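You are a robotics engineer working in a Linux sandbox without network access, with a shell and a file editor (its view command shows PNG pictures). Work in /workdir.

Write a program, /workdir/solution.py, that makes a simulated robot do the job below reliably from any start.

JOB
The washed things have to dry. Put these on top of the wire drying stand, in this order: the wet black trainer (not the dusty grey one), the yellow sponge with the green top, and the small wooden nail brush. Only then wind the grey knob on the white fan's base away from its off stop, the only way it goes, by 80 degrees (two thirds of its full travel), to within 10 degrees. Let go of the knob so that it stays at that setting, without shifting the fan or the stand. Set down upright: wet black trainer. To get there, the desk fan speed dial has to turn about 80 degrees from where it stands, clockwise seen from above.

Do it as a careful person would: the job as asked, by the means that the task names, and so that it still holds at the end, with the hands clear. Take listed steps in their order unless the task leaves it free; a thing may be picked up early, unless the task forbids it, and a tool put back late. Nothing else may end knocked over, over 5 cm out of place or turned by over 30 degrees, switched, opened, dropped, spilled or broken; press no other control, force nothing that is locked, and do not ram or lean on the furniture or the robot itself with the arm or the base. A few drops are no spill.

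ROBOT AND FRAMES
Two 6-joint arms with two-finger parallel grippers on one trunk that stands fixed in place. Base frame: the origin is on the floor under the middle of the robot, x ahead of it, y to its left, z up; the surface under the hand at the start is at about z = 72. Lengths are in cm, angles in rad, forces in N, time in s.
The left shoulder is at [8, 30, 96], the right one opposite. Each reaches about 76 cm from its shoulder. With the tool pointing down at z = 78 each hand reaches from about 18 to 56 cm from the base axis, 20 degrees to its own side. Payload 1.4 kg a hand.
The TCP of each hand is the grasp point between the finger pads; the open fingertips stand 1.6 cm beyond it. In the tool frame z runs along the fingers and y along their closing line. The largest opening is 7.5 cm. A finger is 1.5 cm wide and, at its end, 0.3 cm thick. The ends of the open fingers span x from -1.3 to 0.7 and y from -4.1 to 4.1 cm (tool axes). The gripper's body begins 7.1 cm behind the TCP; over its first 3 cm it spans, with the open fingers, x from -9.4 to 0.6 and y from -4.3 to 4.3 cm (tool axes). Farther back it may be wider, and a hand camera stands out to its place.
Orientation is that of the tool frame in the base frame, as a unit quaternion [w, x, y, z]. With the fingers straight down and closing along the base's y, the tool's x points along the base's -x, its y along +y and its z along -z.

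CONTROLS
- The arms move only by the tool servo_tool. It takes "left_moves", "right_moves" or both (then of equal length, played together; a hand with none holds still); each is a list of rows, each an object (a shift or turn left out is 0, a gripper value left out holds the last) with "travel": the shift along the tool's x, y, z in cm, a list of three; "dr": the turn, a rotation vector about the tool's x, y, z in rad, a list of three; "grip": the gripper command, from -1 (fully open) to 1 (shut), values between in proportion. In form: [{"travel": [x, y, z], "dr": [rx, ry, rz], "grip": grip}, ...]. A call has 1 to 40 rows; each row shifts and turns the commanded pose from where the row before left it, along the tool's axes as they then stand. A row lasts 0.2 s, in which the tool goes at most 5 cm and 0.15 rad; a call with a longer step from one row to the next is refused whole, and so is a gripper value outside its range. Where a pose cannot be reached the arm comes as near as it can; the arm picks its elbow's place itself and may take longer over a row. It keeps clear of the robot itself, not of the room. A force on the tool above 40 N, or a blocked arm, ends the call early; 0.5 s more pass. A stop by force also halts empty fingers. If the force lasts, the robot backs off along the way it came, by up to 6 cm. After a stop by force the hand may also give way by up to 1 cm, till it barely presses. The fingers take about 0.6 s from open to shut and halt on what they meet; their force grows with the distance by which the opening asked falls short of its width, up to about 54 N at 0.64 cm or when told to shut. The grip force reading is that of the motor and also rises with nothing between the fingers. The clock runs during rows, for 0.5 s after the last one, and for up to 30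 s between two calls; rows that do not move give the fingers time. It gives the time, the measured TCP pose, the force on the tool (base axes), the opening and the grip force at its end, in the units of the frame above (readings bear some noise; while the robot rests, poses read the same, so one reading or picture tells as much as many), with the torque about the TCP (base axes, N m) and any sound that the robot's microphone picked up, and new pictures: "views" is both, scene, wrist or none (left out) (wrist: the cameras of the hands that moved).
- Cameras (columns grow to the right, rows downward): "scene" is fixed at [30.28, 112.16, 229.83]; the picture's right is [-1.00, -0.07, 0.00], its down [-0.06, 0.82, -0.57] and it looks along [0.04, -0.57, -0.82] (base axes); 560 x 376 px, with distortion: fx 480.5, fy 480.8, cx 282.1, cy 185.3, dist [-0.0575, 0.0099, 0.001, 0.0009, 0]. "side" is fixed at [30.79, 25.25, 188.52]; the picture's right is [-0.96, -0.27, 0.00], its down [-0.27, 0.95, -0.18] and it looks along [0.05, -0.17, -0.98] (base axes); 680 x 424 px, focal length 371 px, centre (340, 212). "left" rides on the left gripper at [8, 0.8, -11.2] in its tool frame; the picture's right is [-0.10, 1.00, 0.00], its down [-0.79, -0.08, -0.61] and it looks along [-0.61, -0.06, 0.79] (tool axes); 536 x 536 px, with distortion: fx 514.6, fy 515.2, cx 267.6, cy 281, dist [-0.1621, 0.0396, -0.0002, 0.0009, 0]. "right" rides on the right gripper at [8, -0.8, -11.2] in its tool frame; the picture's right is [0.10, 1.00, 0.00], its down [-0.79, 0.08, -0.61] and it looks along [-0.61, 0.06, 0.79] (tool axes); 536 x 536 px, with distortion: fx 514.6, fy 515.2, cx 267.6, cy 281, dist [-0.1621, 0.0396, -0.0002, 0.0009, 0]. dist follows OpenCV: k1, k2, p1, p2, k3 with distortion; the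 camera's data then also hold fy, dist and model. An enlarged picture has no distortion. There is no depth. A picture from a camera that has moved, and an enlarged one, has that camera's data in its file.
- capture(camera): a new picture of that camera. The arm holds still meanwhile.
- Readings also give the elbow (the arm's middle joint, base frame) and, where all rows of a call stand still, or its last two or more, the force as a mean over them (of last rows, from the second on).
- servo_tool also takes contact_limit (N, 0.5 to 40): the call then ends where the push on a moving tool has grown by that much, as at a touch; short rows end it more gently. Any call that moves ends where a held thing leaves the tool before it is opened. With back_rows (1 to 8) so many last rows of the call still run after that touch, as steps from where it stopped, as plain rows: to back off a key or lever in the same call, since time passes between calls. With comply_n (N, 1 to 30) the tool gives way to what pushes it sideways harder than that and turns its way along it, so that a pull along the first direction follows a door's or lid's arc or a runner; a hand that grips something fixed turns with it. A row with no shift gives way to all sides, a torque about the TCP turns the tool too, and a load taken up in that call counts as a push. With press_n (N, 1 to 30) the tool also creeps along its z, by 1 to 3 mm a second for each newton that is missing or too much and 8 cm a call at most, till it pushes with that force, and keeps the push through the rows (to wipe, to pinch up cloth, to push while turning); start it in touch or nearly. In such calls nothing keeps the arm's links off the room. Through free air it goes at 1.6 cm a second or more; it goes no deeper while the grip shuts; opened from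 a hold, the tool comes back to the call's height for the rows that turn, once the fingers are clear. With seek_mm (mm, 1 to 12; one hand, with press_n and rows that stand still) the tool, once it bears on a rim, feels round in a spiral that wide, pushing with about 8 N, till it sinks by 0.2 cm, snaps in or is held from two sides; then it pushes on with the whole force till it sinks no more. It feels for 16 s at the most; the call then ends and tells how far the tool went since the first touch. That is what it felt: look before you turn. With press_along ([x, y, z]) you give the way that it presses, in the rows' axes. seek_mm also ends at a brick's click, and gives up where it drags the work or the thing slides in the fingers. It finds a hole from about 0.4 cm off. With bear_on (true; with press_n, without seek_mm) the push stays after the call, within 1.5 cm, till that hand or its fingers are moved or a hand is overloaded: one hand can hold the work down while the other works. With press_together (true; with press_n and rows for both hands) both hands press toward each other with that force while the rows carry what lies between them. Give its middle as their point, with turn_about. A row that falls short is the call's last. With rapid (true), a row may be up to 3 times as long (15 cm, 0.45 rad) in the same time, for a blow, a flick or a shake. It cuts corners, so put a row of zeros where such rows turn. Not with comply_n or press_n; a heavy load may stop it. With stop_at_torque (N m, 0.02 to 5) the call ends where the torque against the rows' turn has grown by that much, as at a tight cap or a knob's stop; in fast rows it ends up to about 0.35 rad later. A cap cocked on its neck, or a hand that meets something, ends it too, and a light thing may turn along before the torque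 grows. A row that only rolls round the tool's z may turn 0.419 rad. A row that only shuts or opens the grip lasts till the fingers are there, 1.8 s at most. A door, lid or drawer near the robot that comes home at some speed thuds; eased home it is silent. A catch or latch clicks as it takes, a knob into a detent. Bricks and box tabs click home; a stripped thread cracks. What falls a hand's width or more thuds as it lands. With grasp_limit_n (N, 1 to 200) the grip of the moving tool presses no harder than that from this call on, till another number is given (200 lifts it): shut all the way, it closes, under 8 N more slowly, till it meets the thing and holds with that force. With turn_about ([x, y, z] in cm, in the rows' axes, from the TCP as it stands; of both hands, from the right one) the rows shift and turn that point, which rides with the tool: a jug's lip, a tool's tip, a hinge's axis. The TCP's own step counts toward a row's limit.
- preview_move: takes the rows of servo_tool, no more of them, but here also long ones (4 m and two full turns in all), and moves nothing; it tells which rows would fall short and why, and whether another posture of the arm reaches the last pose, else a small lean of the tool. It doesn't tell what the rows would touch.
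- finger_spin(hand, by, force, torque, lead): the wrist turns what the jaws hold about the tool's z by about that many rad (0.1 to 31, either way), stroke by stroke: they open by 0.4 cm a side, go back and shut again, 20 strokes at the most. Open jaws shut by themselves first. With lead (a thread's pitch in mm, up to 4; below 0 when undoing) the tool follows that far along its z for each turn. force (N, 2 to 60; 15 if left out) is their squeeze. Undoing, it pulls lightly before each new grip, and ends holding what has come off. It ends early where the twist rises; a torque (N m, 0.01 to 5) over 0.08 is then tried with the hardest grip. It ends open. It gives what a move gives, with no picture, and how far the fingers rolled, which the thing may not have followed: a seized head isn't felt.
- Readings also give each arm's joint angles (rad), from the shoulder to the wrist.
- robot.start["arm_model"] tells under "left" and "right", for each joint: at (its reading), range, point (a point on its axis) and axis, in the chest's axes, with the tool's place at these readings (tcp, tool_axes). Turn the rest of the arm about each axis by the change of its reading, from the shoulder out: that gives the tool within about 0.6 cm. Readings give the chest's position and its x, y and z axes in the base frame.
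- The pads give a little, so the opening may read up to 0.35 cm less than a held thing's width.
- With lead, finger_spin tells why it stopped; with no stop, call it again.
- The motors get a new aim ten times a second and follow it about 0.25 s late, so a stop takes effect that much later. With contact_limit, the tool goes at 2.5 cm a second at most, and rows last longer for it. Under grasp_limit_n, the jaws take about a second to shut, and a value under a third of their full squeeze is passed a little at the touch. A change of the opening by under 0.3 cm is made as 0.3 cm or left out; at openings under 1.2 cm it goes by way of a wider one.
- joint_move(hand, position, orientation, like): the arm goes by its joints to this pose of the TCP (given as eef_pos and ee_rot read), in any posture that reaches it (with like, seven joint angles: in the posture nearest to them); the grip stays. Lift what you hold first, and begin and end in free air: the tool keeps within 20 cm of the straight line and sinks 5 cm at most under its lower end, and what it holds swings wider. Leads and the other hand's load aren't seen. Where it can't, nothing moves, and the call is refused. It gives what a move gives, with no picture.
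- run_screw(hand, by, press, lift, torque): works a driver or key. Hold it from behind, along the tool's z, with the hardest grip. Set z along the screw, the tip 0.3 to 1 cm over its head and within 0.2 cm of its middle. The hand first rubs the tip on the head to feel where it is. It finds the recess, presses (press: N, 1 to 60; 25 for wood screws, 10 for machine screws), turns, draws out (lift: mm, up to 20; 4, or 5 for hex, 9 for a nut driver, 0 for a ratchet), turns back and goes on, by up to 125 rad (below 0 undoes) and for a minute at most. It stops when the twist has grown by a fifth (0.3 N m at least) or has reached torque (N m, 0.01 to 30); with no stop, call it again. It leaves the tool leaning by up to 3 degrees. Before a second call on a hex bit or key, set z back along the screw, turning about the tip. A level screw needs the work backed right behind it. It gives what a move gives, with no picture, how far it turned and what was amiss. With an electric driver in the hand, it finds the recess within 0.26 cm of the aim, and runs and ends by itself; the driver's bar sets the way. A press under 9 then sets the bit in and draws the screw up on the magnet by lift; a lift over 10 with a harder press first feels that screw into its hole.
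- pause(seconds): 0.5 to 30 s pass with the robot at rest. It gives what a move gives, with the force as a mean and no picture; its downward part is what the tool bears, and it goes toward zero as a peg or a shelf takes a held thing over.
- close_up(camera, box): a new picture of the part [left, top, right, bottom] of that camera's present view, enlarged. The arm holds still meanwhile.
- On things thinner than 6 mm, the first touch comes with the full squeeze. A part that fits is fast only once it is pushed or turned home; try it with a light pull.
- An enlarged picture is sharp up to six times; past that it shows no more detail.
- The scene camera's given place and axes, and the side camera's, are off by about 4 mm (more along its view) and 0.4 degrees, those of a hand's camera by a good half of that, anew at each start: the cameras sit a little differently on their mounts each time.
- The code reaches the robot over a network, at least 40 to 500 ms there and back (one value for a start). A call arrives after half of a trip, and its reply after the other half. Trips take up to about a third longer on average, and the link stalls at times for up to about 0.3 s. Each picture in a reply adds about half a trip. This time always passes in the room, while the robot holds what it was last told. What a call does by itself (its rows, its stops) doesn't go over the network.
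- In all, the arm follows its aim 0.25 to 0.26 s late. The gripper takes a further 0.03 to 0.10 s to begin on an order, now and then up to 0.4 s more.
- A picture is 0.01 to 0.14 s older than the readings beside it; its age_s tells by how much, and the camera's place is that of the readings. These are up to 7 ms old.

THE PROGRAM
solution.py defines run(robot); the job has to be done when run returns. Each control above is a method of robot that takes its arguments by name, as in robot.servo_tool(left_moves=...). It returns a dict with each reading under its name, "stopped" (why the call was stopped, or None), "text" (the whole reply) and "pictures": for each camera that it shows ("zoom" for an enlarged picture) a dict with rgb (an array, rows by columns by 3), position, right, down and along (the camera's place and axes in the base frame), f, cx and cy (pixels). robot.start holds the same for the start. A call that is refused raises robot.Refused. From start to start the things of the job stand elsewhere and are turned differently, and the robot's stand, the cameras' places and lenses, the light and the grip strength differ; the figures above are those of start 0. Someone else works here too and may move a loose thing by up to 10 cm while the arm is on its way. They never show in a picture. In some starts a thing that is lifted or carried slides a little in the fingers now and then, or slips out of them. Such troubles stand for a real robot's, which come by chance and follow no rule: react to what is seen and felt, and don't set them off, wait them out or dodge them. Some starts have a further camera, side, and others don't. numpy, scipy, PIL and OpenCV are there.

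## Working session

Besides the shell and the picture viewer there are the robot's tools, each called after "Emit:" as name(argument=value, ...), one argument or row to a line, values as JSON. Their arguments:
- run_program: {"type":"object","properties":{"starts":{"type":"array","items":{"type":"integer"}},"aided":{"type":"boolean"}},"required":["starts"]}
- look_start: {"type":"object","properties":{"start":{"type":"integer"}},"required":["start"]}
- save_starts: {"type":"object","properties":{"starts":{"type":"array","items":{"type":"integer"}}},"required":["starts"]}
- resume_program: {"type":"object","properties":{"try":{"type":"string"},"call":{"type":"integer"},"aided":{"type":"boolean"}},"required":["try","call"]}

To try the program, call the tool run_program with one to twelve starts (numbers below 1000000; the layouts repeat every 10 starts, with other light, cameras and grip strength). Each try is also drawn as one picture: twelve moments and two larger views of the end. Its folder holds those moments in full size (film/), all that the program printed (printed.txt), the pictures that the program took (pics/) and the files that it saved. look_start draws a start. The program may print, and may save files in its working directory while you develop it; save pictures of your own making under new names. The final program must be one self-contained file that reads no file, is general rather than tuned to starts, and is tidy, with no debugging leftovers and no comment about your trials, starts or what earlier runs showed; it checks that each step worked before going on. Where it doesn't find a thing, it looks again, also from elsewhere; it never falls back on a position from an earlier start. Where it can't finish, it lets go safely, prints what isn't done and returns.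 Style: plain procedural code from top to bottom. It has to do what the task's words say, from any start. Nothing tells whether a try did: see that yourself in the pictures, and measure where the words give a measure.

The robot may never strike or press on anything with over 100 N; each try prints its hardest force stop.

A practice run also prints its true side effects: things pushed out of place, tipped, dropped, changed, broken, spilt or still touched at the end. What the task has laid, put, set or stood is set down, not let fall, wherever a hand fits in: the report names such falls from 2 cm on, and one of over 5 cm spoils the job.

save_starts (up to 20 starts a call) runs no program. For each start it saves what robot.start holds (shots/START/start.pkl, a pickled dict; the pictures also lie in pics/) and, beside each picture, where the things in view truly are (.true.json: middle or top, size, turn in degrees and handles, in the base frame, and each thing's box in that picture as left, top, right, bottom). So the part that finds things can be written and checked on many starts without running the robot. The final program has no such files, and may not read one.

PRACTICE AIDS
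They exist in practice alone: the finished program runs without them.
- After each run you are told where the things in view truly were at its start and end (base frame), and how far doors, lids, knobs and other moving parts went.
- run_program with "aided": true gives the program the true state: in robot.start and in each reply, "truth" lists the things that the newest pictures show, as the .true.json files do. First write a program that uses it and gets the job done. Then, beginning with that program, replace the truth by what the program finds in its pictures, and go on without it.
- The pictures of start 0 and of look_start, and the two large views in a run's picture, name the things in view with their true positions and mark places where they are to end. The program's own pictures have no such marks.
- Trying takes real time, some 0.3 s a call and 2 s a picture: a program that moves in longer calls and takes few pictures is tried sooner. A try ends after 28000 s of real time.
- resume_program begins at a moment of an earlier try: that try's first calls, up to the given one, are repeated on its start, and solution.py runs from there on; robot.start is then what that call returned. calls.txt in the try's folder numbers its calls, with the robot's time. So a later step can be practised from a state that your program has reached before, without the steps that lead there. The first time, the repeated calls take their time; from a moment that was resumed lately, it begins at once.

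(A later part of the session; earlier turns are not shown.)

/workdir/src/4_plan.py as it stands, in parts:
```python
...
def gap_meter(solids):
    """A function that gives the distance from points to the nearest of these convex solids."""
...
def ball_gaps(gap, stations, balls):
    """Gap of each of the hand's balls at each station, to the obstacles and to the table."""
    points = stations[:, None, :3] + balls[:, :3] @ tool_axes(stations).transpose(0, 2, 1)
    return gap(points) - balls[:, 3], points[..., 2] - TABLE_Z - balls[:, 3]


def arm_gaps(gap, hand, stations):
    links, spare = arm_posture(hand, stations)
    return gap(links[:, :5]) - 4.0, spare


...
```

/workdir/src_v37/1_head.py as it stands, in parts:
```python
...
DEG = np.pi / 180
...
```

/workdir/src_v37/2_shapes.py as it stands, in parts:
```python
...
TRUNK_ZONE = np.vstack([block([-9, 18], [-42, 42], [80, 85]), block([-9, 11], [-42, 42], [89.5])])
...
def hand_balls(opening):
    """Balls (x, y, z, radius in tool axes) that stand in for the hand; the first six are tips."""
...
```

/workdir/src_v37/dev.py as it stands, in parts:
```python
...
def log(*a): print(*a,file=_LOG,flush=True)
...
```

View /workdir/v/a.png

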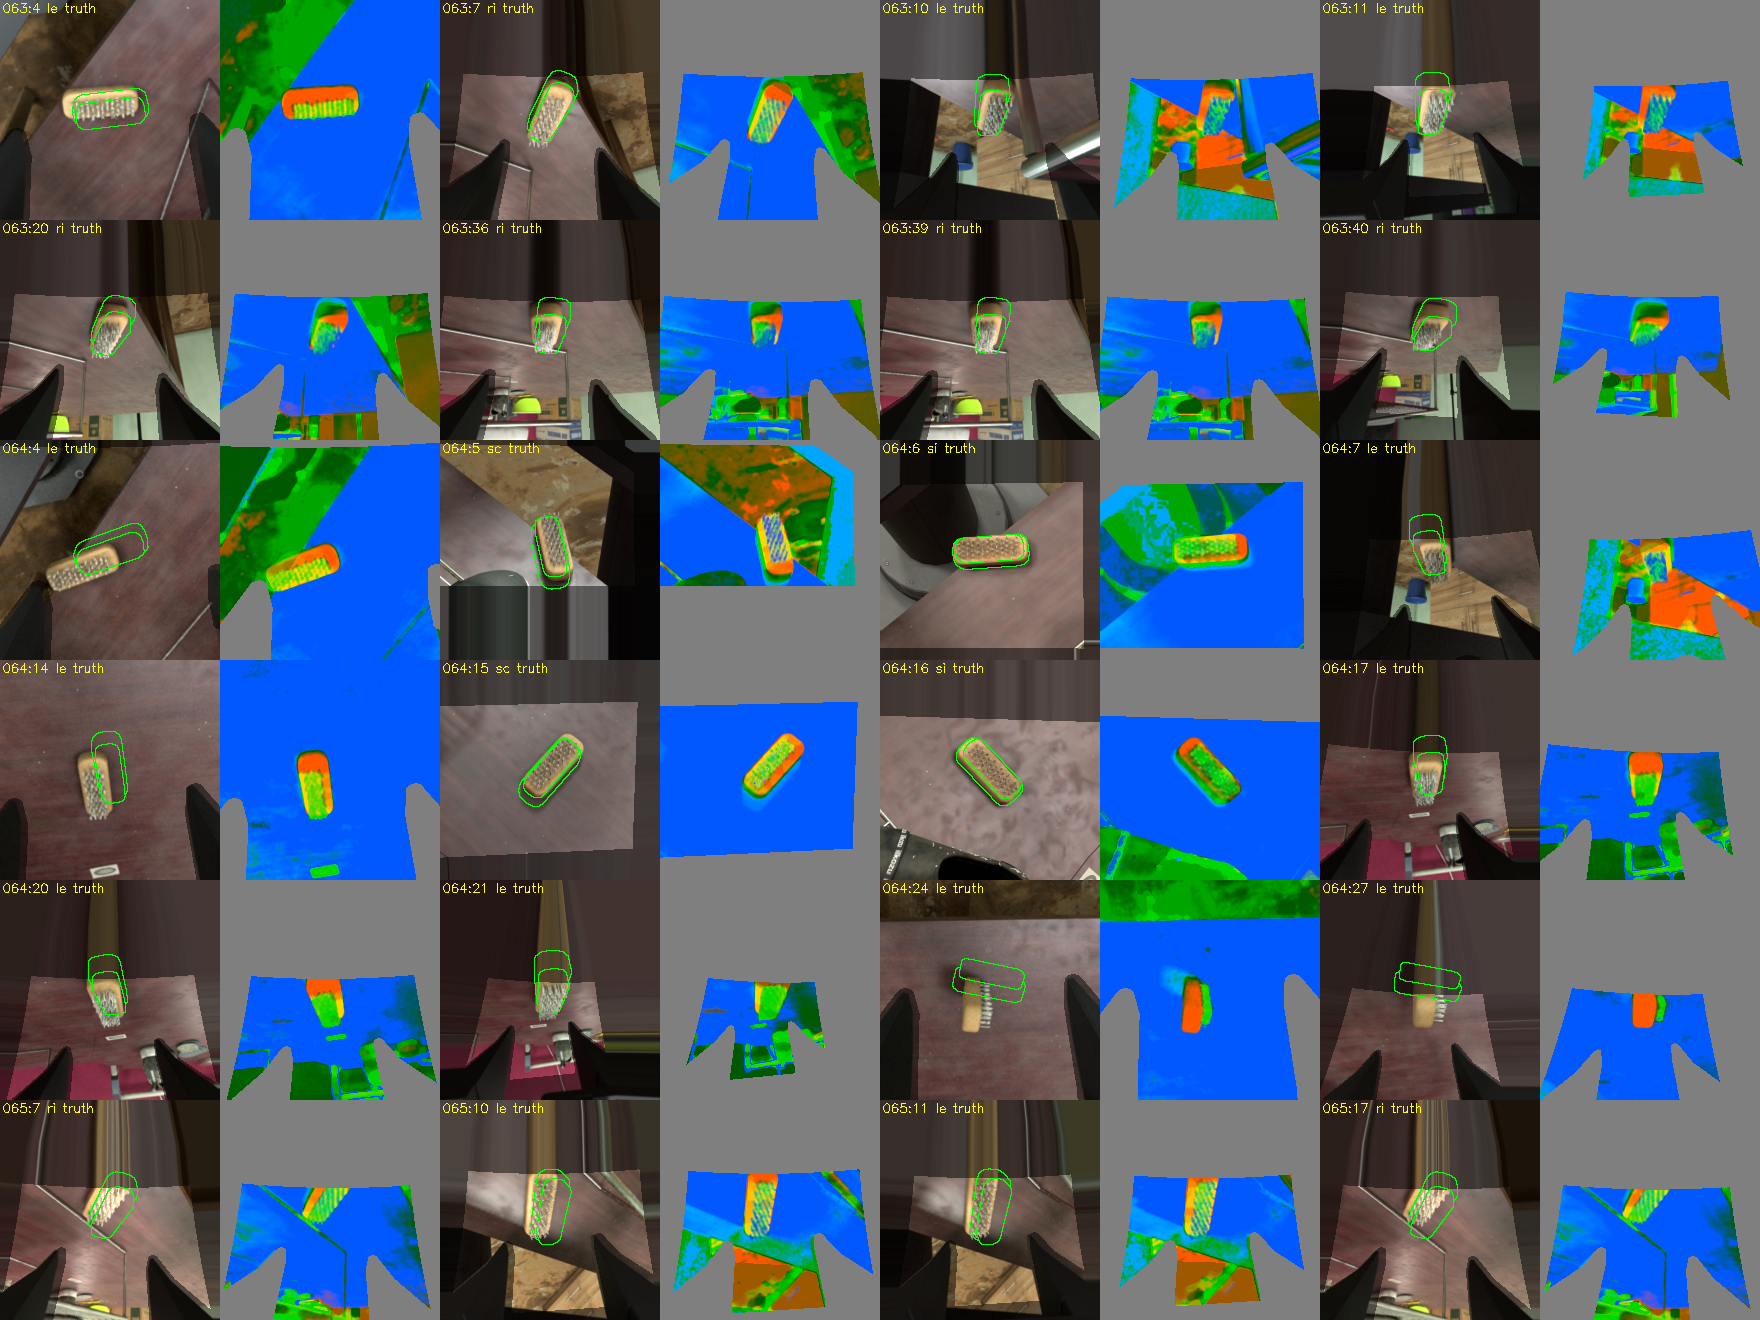

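```bash
cd /workdir && awk '/ 499.3 r/{f=1} f' runs/063_start170/log.txt | grep -E "== plan|along|search|truth|STOP|grip 1.00|NONE|on end|fit brush|target" | cut -c1-150; cat > t43.py <<'EOF'
exec(open('dv.py').read())
g=gap_meter([TRUNK_ZONE])
import re
for run in ['065_start178','062_start178','064_start173','062_start173']:
    L=open(f'runs/{run}/log.txt').read().split('\n')
    for i,l in enumerate(L):
        if 'target' in l:
            m=L[i-1].split(); k=[j for j,x in enumerate(m) if x=='w']
            if not k: continue
            at=np.array(m[k[0]-6:k[0]],float); at[3:]*=DEG; t=np.array(l.split()[1:],float); t[3:]*=DEG; h='left' if m[1]=='l' else 'right'
            if at[0]>31: continue
            def G(s):
                a=ball_gaps(g,s[None],hand_balls(6.2))[0][0]; b=arm_gaps(g,h,s[None]); return '%.1f(ball %d) arm %.1f spare %.1f'%(a.min(),a.argmin(),b[0].min(),b[1][0])
            print(run,h,m[k[0]-6:k[0]],'off %.1f'%np.linalg.norm((at-t)[:3]),'at:',G(at),'| target',G(t))
EOF
python3 t43.py; cat x_prev.py | head -30
```

```text
 499.3 r n1 grip 1.00 33.6 -30.0 81.4 -79.5 -0.6 -48.7 w 3.6 F [ 0  0 -2]  
      truth nail brush [35.7, -33.6, 76.5] -88.0 71 
   search brush #46 q 0.49 (array([ 35.7, -34.3,  72. ]), array([0., 0., 1.])) err [-0.  -0.7  0.6 13.4] tilt 71
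   search brush #47 q 0.79 (array([ 37.3, -33.6,  72. ]), array([0., 0., 1.])) err [ 1.6  0.   0.6 65.8] tilt 71
   fit brush #49 q 0.40 up [0. 0.] moved 4.8 err [-0.2 -0.8  0.6 31.5] tilt 71
   along q 0.71 [ 36.1 -35.4  72. ] [0. 0. 1.] err [ 0.4 -1.8  0.6 22.7] tilt 71
   fit brush #52 q 0.49 up [0. 0.] moved 1.6 err [-0.1 -0.6  0.6 14. ] tilt 71
== plan brush ('right', '35.6 -34.2 74.3 -74.0 0.0 35.0', '3.9', '->', '47.3 5.7 87.1 84.9 0.0 35.0', '13.2')
   fit brush #53 q 0.70 up [0. 0.] moved 2.6 err [-0.4  0.3  2.9 18.8] tilt 71
   fit brush #54 q 0.61 up [0. 0.] moved 1.2 err [-0.1 -0.6  2.9 24.7] tilt 71
   target 35.6 -34.2 75.8 -63.3 0.0 35.0
      truth nail brush [35.3, -33.5, 76.5] -74.0 71 
 558.0 r n1 grip 1.00 35.3 -34.1 75.6 -62.9 -0.5 34.5 w 3.38 F [ 0 -1  1]  
      truth nail brush [34.9, -33.5, 81.2] -72.0 71 
      truth nail brush [46.9, 4.0, 93.4] 76.0 74 
      truth nail brush [46.9, 4.2, 92.7] 73.0 74 
== plan brush ('right', '35.6 -34.2 74.3 -74.0 0.0 35.0', '3.9', '->', '47.0 4.7 87.1 84.7 0.0 35.0', '14.3')
      truth nail brush [46.1, 3.1, 92.1] 71.0 73 
      truth nail brush [46.2, 3.1, 92.2] 71.0 73 
      truth nail brush [46.5, 3.5, 89.3] 71.0 71 
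      truth nail brush [46.6, 3.6, 89.3] 70.0 70 
      truth nail brush [46.5, 3.5, 89.3] 70.0 70 
      truth nail brush [46.2, 3.3, 89.4] 68.0 69 
      truth nail brush [46.1, 3.2, 89.7] 68.0 68 
      truth nail brush [45.9, 3.1, 89.3] 76.0 71 
   fit brush #59 q 0.71 up [-0. -0.] moved 2.3 err [ 0.5  3.2  0.5 16.3] tilt 71
   fit brush #61 q 0.06 up [-0.  0.] moved 5.5 err [  1.9   0.7   0.5 -17.6] tilt 71
065_start178 left ['26.6', '1.3', '80.8', '-132.6', '15.1', '14.2'] off 6.8 at: 0.4(ball 13) arm 9.2 spare 8.8 | target -1.2(ball 13) arm 3.8 spare 9.1
065_start178 right ['25.9', '-3.5', '82.3', '45.8', '0.4', '35.0'] off 9.0 at: -0.7(ball 27) arm 9.4 spare 8.7 | target -0.2(ball 27) arm 3.5 spare 9.8
065_start178 left ['26.7', '1.5', '80.7', '-133.5', '15.3', '14.3'] off 6.8 at: 0.3(ball 13) arm 9.2 spare 8.5 | target -1.1(ball 13) arm 3.9 spare 8.9
065_start178 left ['26.9', '-0.8', '80.7', '-135.2', '0.4', '0.0'] off 6.9 at: 0.1(ball 13) arm 9.4 spare 8.1 | target -1.6(ball 13) arm 3.6 spare 8.1
065_start178 left ['25.9', '3.2', '80.5', '-131.9', '27.8', '35.4'] off 6.7 at: 0.1(ball 13) arm 7.6 spare 7.2 | target -0.9(ball 13) arm 3.1 spare 8.3
065_start178 right ['25.8', '-3.2', '82.3', '45.8', '0.1', '35.1'] off 9.0 at: -0.8(ball 27) arm 9.3 spare 8.8 | target -0.2(ball 27) arm 3.5 spare 9.8
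065_start178 left ['27.0', '-0.7', '80.5', '-135.0', '0.5', '-0.0'] off 6.7 at: 0.0(ball 13) arm 9.3 spare 8.2 | target -1.6(ball 13) arm 3.6 spare 8.2
065_start178 left ['26.5', '1.5', '80.6', '-132.9', '15.0', '14.3'] off 6.7 at: 0.2(ball 13) arm 9.0 spare 8.7 | target -1.2(ball 13) arm 3.8 spare 8.8
065_start178 right ['25.3', '-3.4', '82.5', '45.4', '0.6', '34.9'] off 9.3 at: -0.9(ball 27) arm 9.3 spare 8.6 | target -0.2(ball 27) arm 3.4 spare 9.6
065_start178 left ['26.1', '3.2', '80.5', '-131.7', '28.4', '35.1'] off 6.6 at: 0.1(ball 13) arm 7.6 spare 7.1 | target -0.6(ball 13) arm 3.3 spare 8.4
065_start178 left ['26.6', '1.4', '80.5', '-132.6', '15.1', '14.1'] off 6.6 at: 0.1(ball 13) arm 8.9 spare 8.8 | target -1.1(ball 13) arm 3.8 spare 9.2
062_start178 right ['29.0', '-29.6', '74.8', '36.9', '-0.0', '14.2'] off 0.1 at: 0.9(ball 27) arm 7.9 spare 6.9 | target 0.9(ball 27) arm 8.0 spare 6.9
062_start178 right ['25.1', '5.0', '74.6', '86.6', '-0.2', '28.1'] off 0.4 at: 1.2(ball 10) arm 5.0 spare 14.5 | target 1.1(ball 10) arm 4.7 spare 14.3
062_start178 left ['27.1', '0.1', '79.5', '-135.0', '0.7', '0.2'] off 5.6 at: -0.7(ball 13) arm 8.5 spare 8.2 | target -1.2(ball 13) arm 3.8 spare 8.3
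062_start178 left ['28.1', '-1.8', '76.1', '49.0', '-2.7', '23.7'] off 2.4 at: 0.4(ball 27) arm 7.0 spare 2.1 | target -0.0(ball 27) arm 5.4 spare 2.4
062_start178 left ['26.1', '-0.4', '79.8', '-134.9', '-0.2', '6.9'] off 5.9 at: 0.1(ball 13) arm 9.4 spare 8.2 | target -1.4(ball 13) arm 4.5 spare 8.3
062_start178 left ['29.1', '1.6', '74.2', '-134.1', '14.7', '-0.2'] off 0.4 at: -0.1(ball 13) arm 3.1 spare 8.4 | target 0.2(ball 13) arm 3.1 spare 8.4
064_start173 left ['24.5', '0.1', '74.3', '-151.3', '0.4', '34.7'] off 0.4 at: 0.2(ball 13) arm 7.5 spare 3.4 | target 0.2(ball 13) arm 7.6 spare 3.4
062_start173 right ['29.8', '2.2', '74.5', '57.1', '-0.2', '21.4'] off 0.4 at: 3.8(ball 27) arm 7.3 spare 16.2 | target 3.7(ball 27) arm 7.1 spare 16.1
062_start173 left ['24.5', '-1.3', '74.9', '-117.9', '-0.6', '49.5'] off 1.0 at: 1.1(ball 13) arm 7.2 spare 8.7 | target 1.1(ball 13) arm 7.2 spare 8.9
import pickle
def run(robot):
    world = SimpleNamespace(robot=robot, readings=robot.start, places={}, held=None, handled=set(), failed={hand: [] for hand in SHOULDERS})
    for hand in PARKED: move(world, hand, [raised(station(world, hand), 7), PARKED[hand]])
    out=[]
    for y,z,h,l in product((-10,5,20,36,46),(74.3,77.8,83),(-40,0,30),(0,14,28,42)):
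        s0=station(world,'left'); a=np.array([42,y,z,h*DEG,0,l*DEG])
        path=np.array([s0,np.r_[42,y,97,a[3:]],a]+[a-[0.6*i,0,0,0,0,0] for i in range(1,38)])
        axes=tool_axes(path)
        rows=[{"travel": (shift @ a).tolist(), "dr": Rotation.from_matrix(a.T @ b).as_rotvec().tolist()} for shift, a, b in zip(np.diff(path[:, :3], axis=0), axes, axes[1:])]
        r=robot.preview_move(left_moves=rows); out.append((y,z,h,l,path,r['text']))
        if len(out) in (3,100): print(y,z,h,l,r['text'][:700])
    pickle.dump(out,open('prev.pkl','wb'))
```

```bash
cd /workdir && ls && wc -l src/*.py && diff -r src src_v37
```

```text
base.py
brush.pkl
bset.pkl
bset.py
bset2.pkl
bset2.py
build.sh
calib0.py
calib1.py
dv.py
e1.py
e2.py
ed_tidy.py
exp.py
fit_trainer.py
kn.sh
lg.sh
mc.py
mc2.py
mc3.py
mc4.py
mc5.py
o1.txt
o2.txt
ov.py
ph.sh
pics
runs
sheet.py
shots
sl.py
sm.sh
solution.py
src
src_v14
src_v20
src_v23
src_v31
src_v32
src_v33
src_v34
src_v35
src_v36
src_v37
start0
sub.py
sw.py
t1.py
t10.py
t11.py
t12.py
t13.py
t14.py
t15.py
t16.py
t17.py
t18.py
t19.py
t2.py
t20.py
t21.py
t22.py
t23.py
t24.py
t25.py
t26.py
t27.py
t28.py
t3.py
t30.py
t31.py
t32.py
t33.py
t34.py
t35.py
t36.py
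t37.py
t38.py
t39.py
t4.py
t40.py
t41.py
t42.py
t43.py
t5.py
t6.py
t7.py
t8.py
t9.py
tg.py
tones.pkl
trainer_fit.pkl
unused.py
v
x_cling.py
x_idle.py
x_knob.py
x_lat.py
x_noside.py
x_prev.py
x_res.py
x_roll.py
x_slip.py
x_slipb.py
x_sponge.py
x_t.py
  126 src/1_head.py
  145 src/2_shapes.py
  337 src/3_vision.py
  340 src/4_plan.py
  208 src/5_motion.py
  347 src/6_job.py
   72 src/dev.py
 1575 total
diff -r src/3_vision.py src_v37/3_vision.py
149,150c149
<         "bristle": np.maximum(0.3 * above(-light, 0.4, 0.25),
<                               every(0.7 * above(rough, 0.03, 0.02), 0.4 - table)),
---
>         "bristle": np.maximum(0.3 * above(-light, 0.4, 0.25), 0.7 * above(rough, 0.03, 0.02)),
diff -r src/4_plan.py src_v37/4_plan.py
283c283
<     Otherwise it is only brought to where there is more room, a small thing toward the other hand.
---
>     Otherwise it is only brought to where there is more room.
309,310d308
<             if rise > 0.8 and name != "trainer":
<                 merits -= 0.2 * spots[picks, 1] * np.sign(SHOULDERS[grip.hand][1])
diff -r src/5_motion.py src_v37/5_motion.py
145,164d144
<         if name == "brush" and name in world.handled:
<             look_along(world, name)
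<             if fixed:
<                 look_again(world, name)
< 
< 
< def look_along(world, name):
<     """See from just over a thing which side it lies on; from aside, the bristles may be hidden."""
<     grips = clear_grips(world, name)
<     if not grips:
<         return
<     hand, corners = grips[0].hand, apply(world.places[name], CORNERS[name])
<     under = np.array([*corners.mean(0)[:2], corners[:, 2].min()])
<     set_fingers(world, hand, OPEN)
<     if travel(world, hand, backed(grips[0].station, HOVER), slack=0.8):
<         place, quality = fit_any_way(world, [snap(world, hand)], name, under)
<         log('   along q %.2f'%quality,place[:3,3].round(1),place[:3,2].round(1),_err(name,place)) #DEV
<         if quality > 0.22:
<             world.places[name] = place
<     park(world)
diff -r src/6_job.py src_v37/6_job.py
138,150c138,146
<     held, height = world.held, SAG[world.held.name] + 3.7
<     arrived = travel(world, held.hand, raised(spot.station, height), slack=0.8)
<     if not still_held(world):
<         return
<     press_down(world, held.hand, 30)
<     if arrived and held.vaults:
<         # The touch has told how far its lower end stands out of the fingers.
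<         on_end = raised(spot.station, station(world, held.hand)[2] - spot.station[2])
<         log('   on end',_st(on_end),'planned',_st(spot.station)) #DEV
<         reach(world, held.hand, [raised(on_end, height)], 1.0, slack=0.8)
<         set_fingers(world, held.hand, 0, grasp_limit_n=4)  # It has to swivel in the fingers.
<         move(world, held.hand, vault(on_end), 0.7, contact_limit=25)
<     let_go(world)
---
>     held = world.held
>     arrived = travel(world, held.hand, raised(spot.station, SAG[held.name] + 3.7), slack=0.8)
>     if still_held(world):
>         if arrived and held.vaults:
>             set_fingers(world, held.hand, 0, grasp_limit_n=4)  # It has to swivel in the fingers.
>             move(world, held.hand, vault(spot.station), 0.7, contact_limit=25)
>         else:
>             press_down(world, held.hand, 30)
>         let_go(world)
```

```bash
cd /workdir && cat src/6_job.py
```

```text
# ---------------------------------------------------------------- the three things

SQUEEZE = {"trainer": 200, "sponge": 6, "brush": 10}
ALONG_TOP = (0.4, 0.7, 0, 0, 0, 0.05)  # Steps of a fit from close by that keeps a thing's height.


def withdraw(world, grip, opening):
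    """Open the fingers and lift them off a thing.

    The sponge may catch on a tip and come along: shutting the fingers tells, and frees it.
    """
    hand = grip.hand
    for _ in range(3):
        set_fingers(world, hand, opening)
        at = station(world, hand)
        move(world, hand, [backed(at, 4.4)], 0.8)
        if grip.name != "sponge":
            break
        if set_fingers(world, hand, 0, grasp_limit_n=SQUEEZE["sponge"]) < 0.3:
            break
        press_down(world, hand, LOW)
        ease_off(world, hand)
    set_fingers(world, hand, opening)
    move(world, hand, [backed(at, LOW), backed(at, HOVER)], 0.8)


def still_held(world):
    """Whether the thing is still between the fingers; if it is gone, note where it was lost."""
    held = world.held
    if (world.readings[held.hand + "_grip_width"] > 0.6 * held.width
            or set_fingers(world, held.hand, 0) > 0.25):
        return True
    world.places[held.name] = tool_place(station(world, held.hand)) @ held.in_hand
    world.places[held.name][2, 3] = TABLE_Z
    world.held = None
    return False


def sideways_error(world, grip, target, on_thing):
    """From just over a thing, see how far aside the target lies; None if the thing isn't seen."""
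    name, hand, picture = grip.name, grip.hand, snap(world, grip.hand)
    steps = (0.3, 0.3, 0.4, 0, 0, 0.05)
    place, quality = fit_near(world, name, world.places[name], [picture], steps)
    if quality < FAIR:
        return None
    view = make_view(world, picture, station(world, hand)[:3], 6.5, 400)
    across = tool_axes(target)[:, 1]
    goal = (place @ on_thing)[:3, 3] - camera_error(world, hand, view, "open fingers")
    log('   centre off %.2f'%((goal - target[:3]) @ across)) #DEV
    return (target[:3] - goal) @ across * across


def come_down(world, grip, misses):
    """Bring the open fingers round the thing, looking on the way; return the station reached.

    Return None if the thing isn't seen near its place, or the hand is held up. After misses the
    hand's camera is trusted further, since a thing that fell may rest on another one.
    """
    name, hand, target = grip.name, grip.hand, grip.station
    on_thing = np.linalg.inv(world.places[name]) @ tool_place(target)
    doubt = min(misses, 3) + (2.4 if name == "trainer" else 3.5)
    rise = 0.6 + min(misses, 3) * (1.0 if name == "trainer" else 0.3)
    set_fingers(world, hand, OPEN)
    if not travel(world, hand, backed(target, HOVER), slack=0.8):
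        return None
    for height, steps in ((HOVER, (1, 1, 0.6, 0, 0, 0.1)), (LOW, ALONG_TOP)):
        if height == LOW:
            move(world, hand, [backed(target, LOW + 0.6)], 1.0)
            move(world, hand, [backed(target, LOW)], 1.0)
        if look_again(world, name, hand, steps) > doubt:
            return None
        target = station_of(world.places[name] @ on_thing)
        swing = 0.07 * max(grip.clear, 0.7)
        target[2] = grip.station[2] + np.clip(target[2] - grip.station[2], 0, rise)
        target[3] = grip.station[3] + np.clip(wrap(target[3] - grip.station[3]), -swing, swing)
    set_fingers(world, hand, grip.opening)
    barely_fits, across = grip.opening == OPEN, tool_axes(target)[:, 1]
    for _ in range(5):
        # Coming down the same way each time, the joints lag the same, so the correction holds.
        move(world, hand, [backed(target, height) for height in (OVER + 2.8, LOW, OVER)], 1.0)
        error = sideways_error(world, grip, target, on_thing) if barely_fits else 0
        if error is None:
            return None
        target[:3] -= error
        aside = (station(world, hand) - backed(target, OVER))[:3] @ across
        log('   aside %.2f'%aside) #DEV
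        if abs(aside) < (0.15 if barely_fits else 0.4):
            break
    stopped = follow(world, hand, [backed(target, OVER), target], 0.8, contact_limit=14)
    bearing_on = stopped or world.readings[hand + "_wrist_force"][2] >= 7
    if not bearing_on and station(world, hand)[2] > target[2] + 0.5:
        move(world, hand, [target], 0.8, contact_limit=14)
    log('   target',_st(target)) #DEV
    arrived = np.linalg.norm((station(world, hand) - target)[:3]) <= 1.5
    if arrived and barely_fits:
        arrived = look_again(world, name, hand, (0.3, 0.3, 0.4, 0, 0, 0), 0.22) < np.inf
    if not arrived:
        world.handled.add(name)  # A finger may have tipped it.
        return None
    return target


def let_go(world):
    held, world.held = world.held, None
    world.places[held.name] = tool_place(station(world, held.hand)) @ held.in_hand
    withdraw(world, held, release_opening(held))


def pick_up(world, grip, misses):
    """Take the thing and lift it a little; return whether it is held."""
    name, hand = grip.name, grip.hand
    target = come_down(world, grip, misses)
    if target is not None:
        width = set_fingers(world, hand, 0, grasp_limit_n=min(20, SQUEEZE[name]))
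        if width > 0.3:
            world.handled.add(name)
        if SQUEEZE[name] > 20:
            width = set_fingers(world, hand, 0, grasp_limit_n=SQUEEZE[name])
        if 0.55 * grip.width < width < grip.width + 0.9:
            world.held = grip
            del world.places[name]
            reach(world, hand, [backed(target, LOW)], 1.0, slack=1.0)
            if still_held(world):
                if world.readings[hand + "_grip_width"] > 0.75 * width or misses > 2:
                    return True
                # It has slid down to the fingertips: put it back and take it anew.
                press_down(world, hand, LOW + 2)
                ease_off(world, hand)
                let_go(world)
                return False
    world.failed[hand].append(grip.station)
    withdraw(world, grip, max(grip.opening, world.readings[hand + "_grip_width"]))
    return False


def turn_over(world, spot):
    """Set the held thing down on the table so that it comes to lie the right way up."""
    held, height = world.held, SAG[world.held.name] + 3.7
    arrived = travel(world, held.hand, raised(spot.station, height), slack=0.8)
    if not still_held(world):
        return
    press_down(world, held.hand, 30)
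    if arrived and held.vaults:
        # The touch has told how far its lower end stands out of the fingers.
        on_end = raised(spot.station, station(world, held.hand)[2] - spot.station[2])
        log('   on end',_st(on_end),'planned',_st(spot.station)) #DEV
        reach(world, held.hand, [raised(on_end, height)], 1.0, slack=0.8)
        set_fingers(world, held.hand, 0, grasp_limit_n=4)  # It has to swivel in the fingers.
        move(world, held.hand, vault(on_end), 0.7, contact_limit=25)
    let_go(world)


def set_on_stand(world, spot):
    """Carry the held thing over its spot, lower it by feel and let go; return whether it did."""
    held = world.held
    height = SAG[held.name] + 3.7
    for _ in range(4):
        arrived = travel(world, held.hand, raised(spot.station, height), slack=0.8)
        if not still_held(world):
            return False
        if check_on(world, "stand") and arrived:
            press_down(world, held.hand, height + 2.5)
            if not still_held(world):
                return False
            if -2.5 < station(world, held.hand)[2] - spot.station[2] < height - 1:
                ease_off(world, held.hand)
                let_go(world)
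                world.places[held.name] = spot.place
                return True
            move(world, held.hand, [raised(spot.station, height + 1.5)], 1.0)
        spot = plan_spot(world, [held])
        if not spot:
            break
    raise Unfinished(f"no clear spot was reached with the {held.name}")


def is_on_stand(world, name):
    place = world.places[name]
    middle = middle_of(name, place)
    return middle[2] > STAND_Z and stand_margin(world, middle) > 1 and is_upright(place)


def put_on_stand(world, name):
    """Go on till the thing has been set down on the stand and is seen to lie there, upright."""
    misses = 0
    for _ in range(12):
        grips = clear_grips(world, name)
        on_stand = grips and is_upright(world.places[name]) and plan_spot(world, grips)
        spot = on_stand or grips and plan_righting(world, grips)
        taken = spot and pick_up(world, spot.grip, misses)
        if taken and not on_stand:
            turn_over(world, spot)
            find(world, [name])
        elif taken and set_on_stand(world, spot):
            # Seen from the fixed cameras, the trainer may hide the small things.
            seen = name != "trainer" and look_again(world, name, spot.grip.hand, ALONG_TOP) < 3.5
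            park(world)
            if look_again(world, name, least=0.22) == np.inf and not seen:
                find(world, [name])
            if is_on_stand(world, name):
                return
        else:
            misses += 1
            if misses > 2:
                world.handled.add(name)
            find(world, [name], fixed=misses % 3 != 0)
    raise Unfinished(f"the {name} could not be taken, or did not stay on the stand")


# ---------------------------------------------------------------- the knob

def knob_place(fan, angle):
    return fan @ place_at(KNOB, turn(-UP * angle * DEG))


def face_knob(world, outlook):
    """Go to an outlook before the knob; return whether the hand got there."""
    return any(travel(world, "right", knob_station(world.places["fan"], *outlook, swing), slack=0.6)
               for swing in (0, 10, -10))


def look_at_fan(world, least):
    """Fit the fan's foot with the right hand's camera; return how far off it was, if it is seen."""
    fan, steps = world.places["fan"], (1, 1, 1.5, 0.04, 0.04, 0.1)
    place, quality = fit_near(world, "foot", fan, [snap(world, "right")], steps)
    if quality < least:
        return np.inf
    world.places["fan"] = place
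    return np.linalg.norm(apply(place, KNOB) - apply(fan, KNOB))


def read_knob(world, expected):
    """The knob's angle in degrees, clockwise from pointing at the fan's stem."""
    for _ in range(4):
        moved = look_at_fan(world, GOOD) if face_knob(world, KNOB_FAR) else np.inf
        if moved == np.inf:
            find(world, ["fan"])
        if moved > 2.5:
            continue
        fan = world.places["fan"]
        guesses = [knob_place(fan, expected + off) for off in (0, -25, 25, -50)]
        centre = middle_of("knob", guesses[0])
        view = make_view(world, snap(world, "right", centre, 4), centre, VIEW_RADII["knob"], 400)
        knob, quality = fit(world, [view], "knob", guesses, (0.3, 0.3, 0.6, 0, 0, 0.2))
        if quality > GOOD:
            return -bearing((np.linalg.inv(fan) @ knob)[:3, 0]) / DEG
    raise Unfinished("the knob's setting cannot be seen")


def sight_knob(world, angle):
    """See the knob and the fingertips in one picture, which cancels the camera's own error.

    Return the fan's place as the hand has to take it, or None if the knob isn't there.
    """
    fan = world.places["fan"]
    guess = knob_place(fan, angle)
    centre = middle_of("knob", guess)
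    view = make_view(world, snap(world, "right", centre, 5.5), centre, 4.4, 400)
    view.valid[:] = True
    knob, _ = fit(world, [view], "profile", [guess], (0.3, 0.3, 0.4, 0, 0, 0))
    shift = (knob - guess)[:3, 3] - camera_error(world, "right", view, "fingers")
    log('   sight',(shift@fan[:3,:3]).round(2),'dark %.2f'%grade_of(view, ["dark"])[paint(view, "profile", knob) > 0].mean()) #DEV
    if grade_of(view, ["dark"])[paint(view, "profile", knob) > 0].mean() < 0.2:
        return None
    return place_at(shift, np.eye(3)) @ fan


def wind_knob(world, angle, goal):
    """Turn the knob from one angle to about another.

    The fan's cage hangs over the knob, so the hand comes in low and turns it in short strokes.
    """
    hand, gap = "right", obstacles(world, without=("fan",))

    def at(pose, swing):
        return knob_station(world.places["fan"], *pose, swing)

    def clearance(swing):
        stations = np.array([at(KNOB_GRIP, swing), at(KNOB_ENTRY, swing)])
        return min(2.0, room(gap, hand, stations, hand_balls(KNOB_OPENING))) - abs(swing) / 30

    middle = max((0, 4, -4), key=lambda swing: min(clearance(swing - 10), clearance(swing + 10)))
    entry = max((middle, middle + 8, middle - 8), key=clearance)
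    strokes = int(np.ceil(abs(goal - angle) / 21))
    sweep = (goal - angle) / strokes + np.sign(goal - angle)  # The soft joints lose a little of it.
    set_fingers(world, hand, KNOB_OPENING)
    fan = None if reach(world, hand, [at(KNOB_ENTRY, entry)], 1.2) else sight_knob(world, angle)
    if fan is not None:
        world.places["fan"] = fan
        stroke = [at(KNOB_GRIP, middle + share * sweep) for share in np.linspace(0.5, -0.5, 5)]
        stopped = (reach(world, hand, [at(KNOB_ABOVE, entry)], 0.5)
                   or reach(world, hand, stroke[:1], 0.5))
        for left in reversed(range(strokes)):
            if stopped or not 2.5 < set_fingers(world, hand, 0, grasp_limit_n=7) < 3.7:
                break
            stopped = follow(world, hand, stroke, 0.7)
            set_fingers(world, hand, KNOB_OPENING)
            if left and not stopped:
                stopped = follow(world, hand, stroke[::-1], 1.0)
                if np.linalg.norm((station(world, hand) - stroke[0])[:3]) > 0.4:
                    stopped = move(world, hand, stroke[:1], 0.5)
        set_fingers(world, hand, KNOB_OPENING)
        move(world, hand, [at(KNOB_ABOVE, entry), at(KNOB_ENTRY, entry)], 0.8)
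    move(world, hand, [at(KNOB_NEAR, 0)], 1.2)
    set_fingers(world, hand, OPEN)


def set_knob(world, by):
    set_fingers(world, "right", OPEN)
    angle = read_knob(world, 0)
    goal = angle + by
    for tolerance in (4, 4, 5, 5, 6, 7):
        if face_knob(world, KNOB_NEAR) and not 1.5 < look_at_fan(world, FAIR) < np.inf:
            wind_knob(world, angle, goal)
        angle = read_knob(world, goal)
        if abs(goal - angle) < tolerance:
            return
    raise Unfinished(f"the knob stands {abs(goal - angle):.0f} degrees off its setting")


# ---------------------------------------------------------------- the job

def run(robot):
    world = SimpleNamespace(robot=robot, readings=robot.start, places={}, held=None,
                            handled=set(), failed={hand: [] for hand in SHOULDERS})
    to_do = [f"{name} on the stand" for name in THINGS] + ["knob set"]
    try:
        for hand in PARKED:
            move(world, hand, [raised(station(world, hand), 7), PARKED[hand]])
        find(world, ["fan", "stand", *THINGS])
        for name in THINGS:
            put_on_stand(world, name)
            to_do.pop(0)
        for name in THINGS:
            if not check_on(world, name) and not is_on_stand(world, name):
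                to_do.insert(0, f"{name} on the stand")
                put_on_stand(world, name)
                to_do.pop(0)
        set_knob(world, 80)
        print("Done: trainer, sponge and brush are on the stand, and the knob is set.")
    except (Unfinished, robot.Refused) as reason:
        print(f"Not done: {', '.join(to_do)} ({reason}).")
    if world.held:
        press_down(world, world.held.hand, 30)
        ease_off(world, world.held.hand)
        let_go(world)
    park(world)
```

```bash
cd /workdir && cat src/1_head.py src/2_shapes.py
```

```text
"""Put the wet trainer, the sponge and the nail brush on the drying stand, then set the fan's knob.

Lengths are in cm and angles in rad. Things are found by fitting simple solid models to the
pictures: roughly with the fixed cameras, then finely with the camera of the hand that is to
take them. A thing's "place" is a 4 x 4 matrix. A hand's pose is a "station": x, y, z, heading,
sideways roll and forward lean of the fingers.
"""
from itertools import product
from types import SimpleNamespace

import cv2
import numpy as np
from scipy.optimize import minimize
from scipy.spatial import ConvexHull
from scipy.spatial.transform import Rotation

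DEG = np.pi / 180
UP = np.array([0.0, 0.0, 1.0])
TABLE_Z = 72.0
STAND_Z = TABLE_Z + 12.8
OPEN, KNOB_OPENING = 7.5, 5.4
THINGS = ["trainer", "sponge", "brush"]
SHOULDERS = {"left": np.array([6.0, 30.0, 96.0]), "right": np.array([6.0, -30.0, 96.0])}
PARKED = {"left": np.array([21, 33, 100, 10 * DEG, 0, 15 * DEG]),
          "right": np.array([21, -33, 100, -10 * DEG, 0, 15 * DEG])}


class Unfinished(Exception):
    """The job cannot be carried on."""


# ---------------------------------------------------------------- geometry

def unit(angle):
    return np.stack([np.cos(angle), np.sin(angle), 0 * angle], -1)


def wrap(angle, period=2 * np.pi):
    return (angle + period / 2) % period - period / 2


def dot(a, b):
    return (a * b).sum(-1)


def turn(vector):
    return cv2.Rodrigues(np.asarray(vector, float))[0]


def bearing(vector):
    return np.arctan2(vector[..., 1], vector[..., 0])


def place_at(position, axes):
    place = np.eye(4)
    place[:3, :3], place[:3, 3] = axes, position
    return place


def apply(place, points):
    return np.asarray(points) @ place[:3, :3].T + place[:3, 3]


def nudged(place, shift, spin, pivot):
    """The place turned by a rotation vector about the pivot, and shifted."""
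    axes = turn(spin)
    return place_at(pivot + shift - axes @ pivot, axes) @ place


def tool_axes(stations):
    angles = np.asarray(stations)[..., 3:] * [1, 1, -1] + [0, 0, np.pi]
    return Rotation.from_euler("ZXY", angles).as_matrix()


def tool_place(at):
    return place_at(at[:3], tool_axes(at))


def station_of(place):
    heading, roll, pitch = Rotation.from_matrix(place[:3, :3]).as_euler("ZXY")
    return np.array([*place[:3, 3], heading, roll, wrap(np.pi - pitch)])


def raised(stations, height):
    return stations + np.array([0, 0, height, 0, 0, 0])


def backed(grip, height):
    """Above a grip in the plane of the fingers, and drawn back so that their camera sees it."""
    heading, roll, lean = grip[3:]
    back = 1.6 * max(0, height - LOW) * np.tan(lean)
    shift = turn(UP * heading) @ [-back, -height * np.sin(roll), height * np.cos(roll)]
    return grip + [*shift, 0, 0, 0]


def is_upright(place):
    return place[2, 2] > 0.8


def is_upside_down(place):
    return place[2, 2] < -0.8


def distance(a, b):
    """How far apart two stations are; a turn counts by what it does 25 cm away."""
    return max(np.linalg.norm((b - a)[:3]), 25 * np.linalg.norm((b - a)[3:]))


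def route(stations, step):
    """Stations along the straight legs between the given ones, about step cm apart."""
    path = [stations[0]]
    for a, b in zip(stations, stations[1:]):
        path.extend(np.linspace(a, b, int(distance(a, b) / step) + 2)[1:])


def climb(score, steps, trials):
    """Maximise score, starting from zero with these step sizes; return the argument and value."""
    ways = np.diag(np.array(steps, float))[np.flatnonzero(steps)]
    start = np.zeros(len(ways))
    best = minimize(lambda x: -score(x @ ways), start, method="Nelder-Mead",
                    options={"initial_simplex": np.vstack([start, np.eye(len(ways))]),
                             "maxfev": trials, "xatol": 0.02, "fatol": np.inf})
    return best.x @ ways, -best.fun


# ---------------------------------------------------------------- models
# A model is a list of convex parts, each with a colour. Its origin is the middle of its foot.

def block(xs, ys, zs):
    return np.array(list(product(xs, ys, zs)), float)


def rounded(length, width, radius, zs):
    corners = block([radius - length / 2, length / 2 - radius],
                    [radius - width / 2, width / 2 - radius], zs)
    rim = radius * unit(np.arange(12) * 30 * DEG)
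    points = (corners[:, None] + rim).reshape(-1, 3)
    return points[ConvexHull(points).vertices]


def lathe(centre, axis, *sections):
    """A solid of revolution about the x (0) or z (2) axis, from (offset, radius) sections."""
    circle = np.roll(unit(np.arange(16) * 22.5 * DEG), axis + 1, 1)
    return np.vstack([centre + np.eye(3)[axis] * at + radius * circle for at, radius in sections])


def trainer_model():
    # From heel to toe: x, the sole's two edges, the upper's height and its two edges.
    ribs = [(-11.4, -0.9, 0.5, 8.6, -0.3, 0.1), (-10.0, -2.9, 3.0, 8.5, -2.0, 1.6),
            (-7.0, -3.5, 3.5, 7.8, -2.7, 2.6), (-3.5, -3.4, 3.3, 8.0, -2.4, 2.0),
            (-0.5, -3.6, 3.2, 8.8, -2.3, 2.1), (3.0, -4.6, 4.4, 7.1, -1.7, 1.9),
            (6.0, -4.5, 4.7, 5.5, -2.5, 3.1), (9.5, -3.5, 4.2, 5.2, -1.4, 2.5),
            (12.0, -1.9, 3.0, 3.9, -1.0, 2.4), (13.2, 0.2, 1.2, 3.0, -0.3, 0.8)]
    sole, upper = [], []
    for x, right, left, height, top_right, top_left in ribs:
        spring = np.interp(x, [6, 13], [0, 1.1])
        sole.append(block([x], [right, left], [spring, spring + 2]))
        upper.append(np.vstack([block([x], [right, left], [spring + 2]),
                                block([x], [top_right, top_left], [height])]))
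    spans = [(0, 3), (2, 5), (4, 10)]
    opening = rounded(8.6, 4.4, 2.1, [7.9, 8.0]) + [-5.8, 0, 0]
    return ([("white", np.vstack(sole[a:b])) for a, b in spans]
            + [("charcoal", np.vstack(upper[a:b])) for a, b in spans] + [("black", opening)])


def finger_parts(opening):
    """The two fingers, in tool axes."""
    # From tip to root: the span along x, the thickness and z.
    ribs = [((-0.5, 0.7), 0.2, 1.35), ((-2.8, 0.75), 0.65, -1.5), ((-9.4, 0.6), 2.7, -5.3)]
    sections = [block(xs, [opening / 2, opening / 2 + thick], [z]) for xs, thick, z in ribs]
    return [np.vstack(sections[i:i + 2]) * [1, side, 1] for i in (0, 1) for side in (1, -1)]


STAND_HALF = np.array([15.3, 12.8])
KNOB = np.array([-6.0, 0, 0])  # The fan faces along its own -x; the knob is at the front.
MODELS = {
    "trainer": trainer_model(),
    "sponge": [("yellow", rounded(9, 6, 0.6, [0, 2.4])), ("green", rounded(9, 6, 0.6, [2.4, 3.2]))],
    "brush": [("bristle", rounded(8.4, 2.8, 1.0, [0, 1.5])),
              ("wood", rounded(9.5, 3.6, 1.3, [1.5, 3.3]))],
    "stand": [("wires", block([-15.3, 15.3], [-12.8, 12.8], [12.6]))]
    + [("rod", block([x - 0.25, x + 0.25], [-12.8, 12.8], [12.4, 12.8])) for x in (-15, 15)]
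    + [("rod", block([-15.3, 15.3], [y - 0.25, y + 0.25], [12.4, 12.8])) for y in (-12.5, 12.5)],
    "fan": [("casing", lathe([0, 0, 26.5], 0, (2, 5.5), (8, 5.3), (11.5, 4))),
            ("cage", lathe([0, 0, 26.5], 0, (-7.5, 5), (-6, 11), (-3.15, 13.4), (1.5, 8))),
            ("blades", lathe([0, 0, 26.5], 0, (-4.2, 10.5), (-2, 10.5))),
            ("white", lathe([0, 0, 0], 2, (0, 10.2), (1.1, 10.2), (3.6, 3))),
            ("white", lathe(KNOB, 2, (1, 3.3), (3.6, 3.3))),
            ("white", lathe([0.5, 0, 0], 2, (3, 1.7), (13, 1.7))),
            ("spot", lathe(KNOB, 2, (3.6, 1.6), (5.05, 1.5)))],
    "knob": [("grey", lathe([0, 0, 0], 2, (3.6, 1.58), (4.88, 1.45), (5.03, 1.31))),
             ("grey", np.vstack([block([-1.4, 1.4], [-0.39, 0.39], [5.0, 5.97]),
                                 block([-1.34, 1.34], [-0.33, 0.33], [6.03])])),
             ("pointer", block([0.57, 1.41], [-0.1, 0.1], [6.17, 6.24]))],
}
MODELS["foot"] = MODELS["fan"][3:]
MODELS["profile"] = [("dark", part) for _, part in MODELS["knob"][:2]]
MODELS["fingers"] = [("dark", part) for part in finger_parts(KNOB_OPENING)]
MODELS["open fingers"] = [("dark", part) for part in finger_parts(OPEN)]
MODELS["collar"] = [(colour, part * [1, 1, 1.15]) for colour, part in MODELS["trainer"]
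                    if part[:, 0].max() < 0]
MODELS["toe"] = [(colour, part) for colour, part in MODELS["trainer"] if part[:, 0].max() > 13]
CORNERS = {name: np.vstack([part for _, part in model]) for name, model in MODELS.items()}
TOE_CAP = block([4, 12], [-3.3, 3.3], [0.4, 5.2])
PALM = block([-9.4, 0.6], [-6.4, 6.4], [-9.5, -5.3])
TRUNK = block([-9, 15.5], [-42, 42], [83, 89.3])
# The arms keep out of this zone around the trunk by themselves.
TRUNK_ZONE = np.vstack([block([-9, 18], [-42, 42], [80, 85]), block([-9, 11], [-42, 42], [89.5])])


def middle_of(name, place):
    return apply(place, (CORNERS[name].min(0) + CORNERS[name].max(0)) / 2)


def shifted_by(name, old, new):
    return np.linalg.norm(apply(new, CORNERS[name]) - apply(old, CORNERS[name]), axis=1).max()


def resting(name, point, heading, roll):
    """The place of a thing that lies on this point, rolled about its long axis."""
    axes = turn(UP * heading) @ turn([roll, 0, 0])
    if not roll:
        return place_at(point, axes)
    corners = CORNERS[name] @ axes.T
    middle = middle_of(name, place_at(0, axes))
    return place_at(point - np.array([*middle[:2], corners[:, 2].min()]), axes)


def stand_margin(world, point):
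    """How far inside the edge of the stand's top this point lies, seen from above."""
    return (STAND_HALF - abs(apply(np.linalg.inv(world.places["stand"]), point)[..., :2])).min(-1)


def hand_balls(opening):
    """Balls (x, y, z, radius in tool axes) that stand in for the hand; the first six are tips."""
    finger = [(-0.3, 0.2, 1.1, 0.5), (-0.3, 0.5, -1.0, 0.8), (-2.2, 0.5, -1.3, 0.8),
              (-0.6, 0.9, -3.6, 1.2), (-4.6, 0.9, -3.6, 1.2), (-0.8, 1.2, -6.0, 1.5),
              (-8.0, 1.2, -6.2, 1.5)]
    balls = [(x, side * (opening / 2 + y), z, r) for x, y, z, r in finger for side in (1, -1)]
    balls += [(x, y, -8.8, 2.0) for x in (-7.6, -4.4, -1.2) for y in (-3.2, 0, 3.2)]
    balls += [(-4.4, 0, -12.5, 3.4), (-4.4, 0, -17, 3.8), (1.5, 0, -14.5, 1.0),
              (4.8, 0, -12.9, 1.0), (8, 0, -11.2, 1.7)]
    return np.array(balls)


def arm_posture(hand, stations):
    """Balls for the arm's links at these stations, and the reach (cm) that it has to spare."""
    upper, fore = 26.39, 25.23
    axes = tool_axes(stations)
    wrist = stations[:, :3] - axes @ [4.44, 0, 16.61]
    swing = bearing(wrist - SHOULDERS[hand])
    out, across = unit(swing), unit(swing + np.pi / 2)
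    pitch = np.arctan2(dot(axes[..., 2], out), axes[:, 2, 2]) % (2 * np.pi)
    link = np.sin(pitch)[:, None] * out + np.cos(pitch)[:, None] * UP
    back = np.cross(across, link)
    roll = np.arctan2(dot(axes[..., 0], np.cross(axes[..., 2], back)), dot(axes[..., 0], back))
    shoulder, joint = SHOULDERS[hand] + 2 * out, wrist - 7.41 * link
    ahead, above = dot(joint - shoulder, out), (joint - shoulder)[:, 2]
    span = np.hypot(ahead, above)
    bend = np.arccos(np.clip((span ** 2 - upper ** 2 - fore ** 2) / (2 * upper * fore), -1, 1))
    lift = np.arctan2(ahead, above) - np.arctan2(fore * np.sin(bend), upper + fore * np.cos(bend))
    elbow = shoulder + upper * (np.sin(lift)[:, None] * out + np.cos(lift)[:, None] * UP)
    leeway = np.min([1.536 - abs(pitch - lift - bend - 0.241), 2.06 - abs(roll), 2.81 - bend,
                     1.536 + lift, 1.4 - abs(np.arcsin(dot(axes[..., 2], across))),
                     2.9 - abs(stations[:, 3])], 0)
    links = [wrist - 6.5 * back, wrist, *np.linspace(joint, elbow, 6),
             *np.linspace(elbow, shoulder, 6)[1:], shoulder - 4 * UP]
    return np.stack(links, 1), np.minimum(upper + fore - span, 15 * leeway)
```

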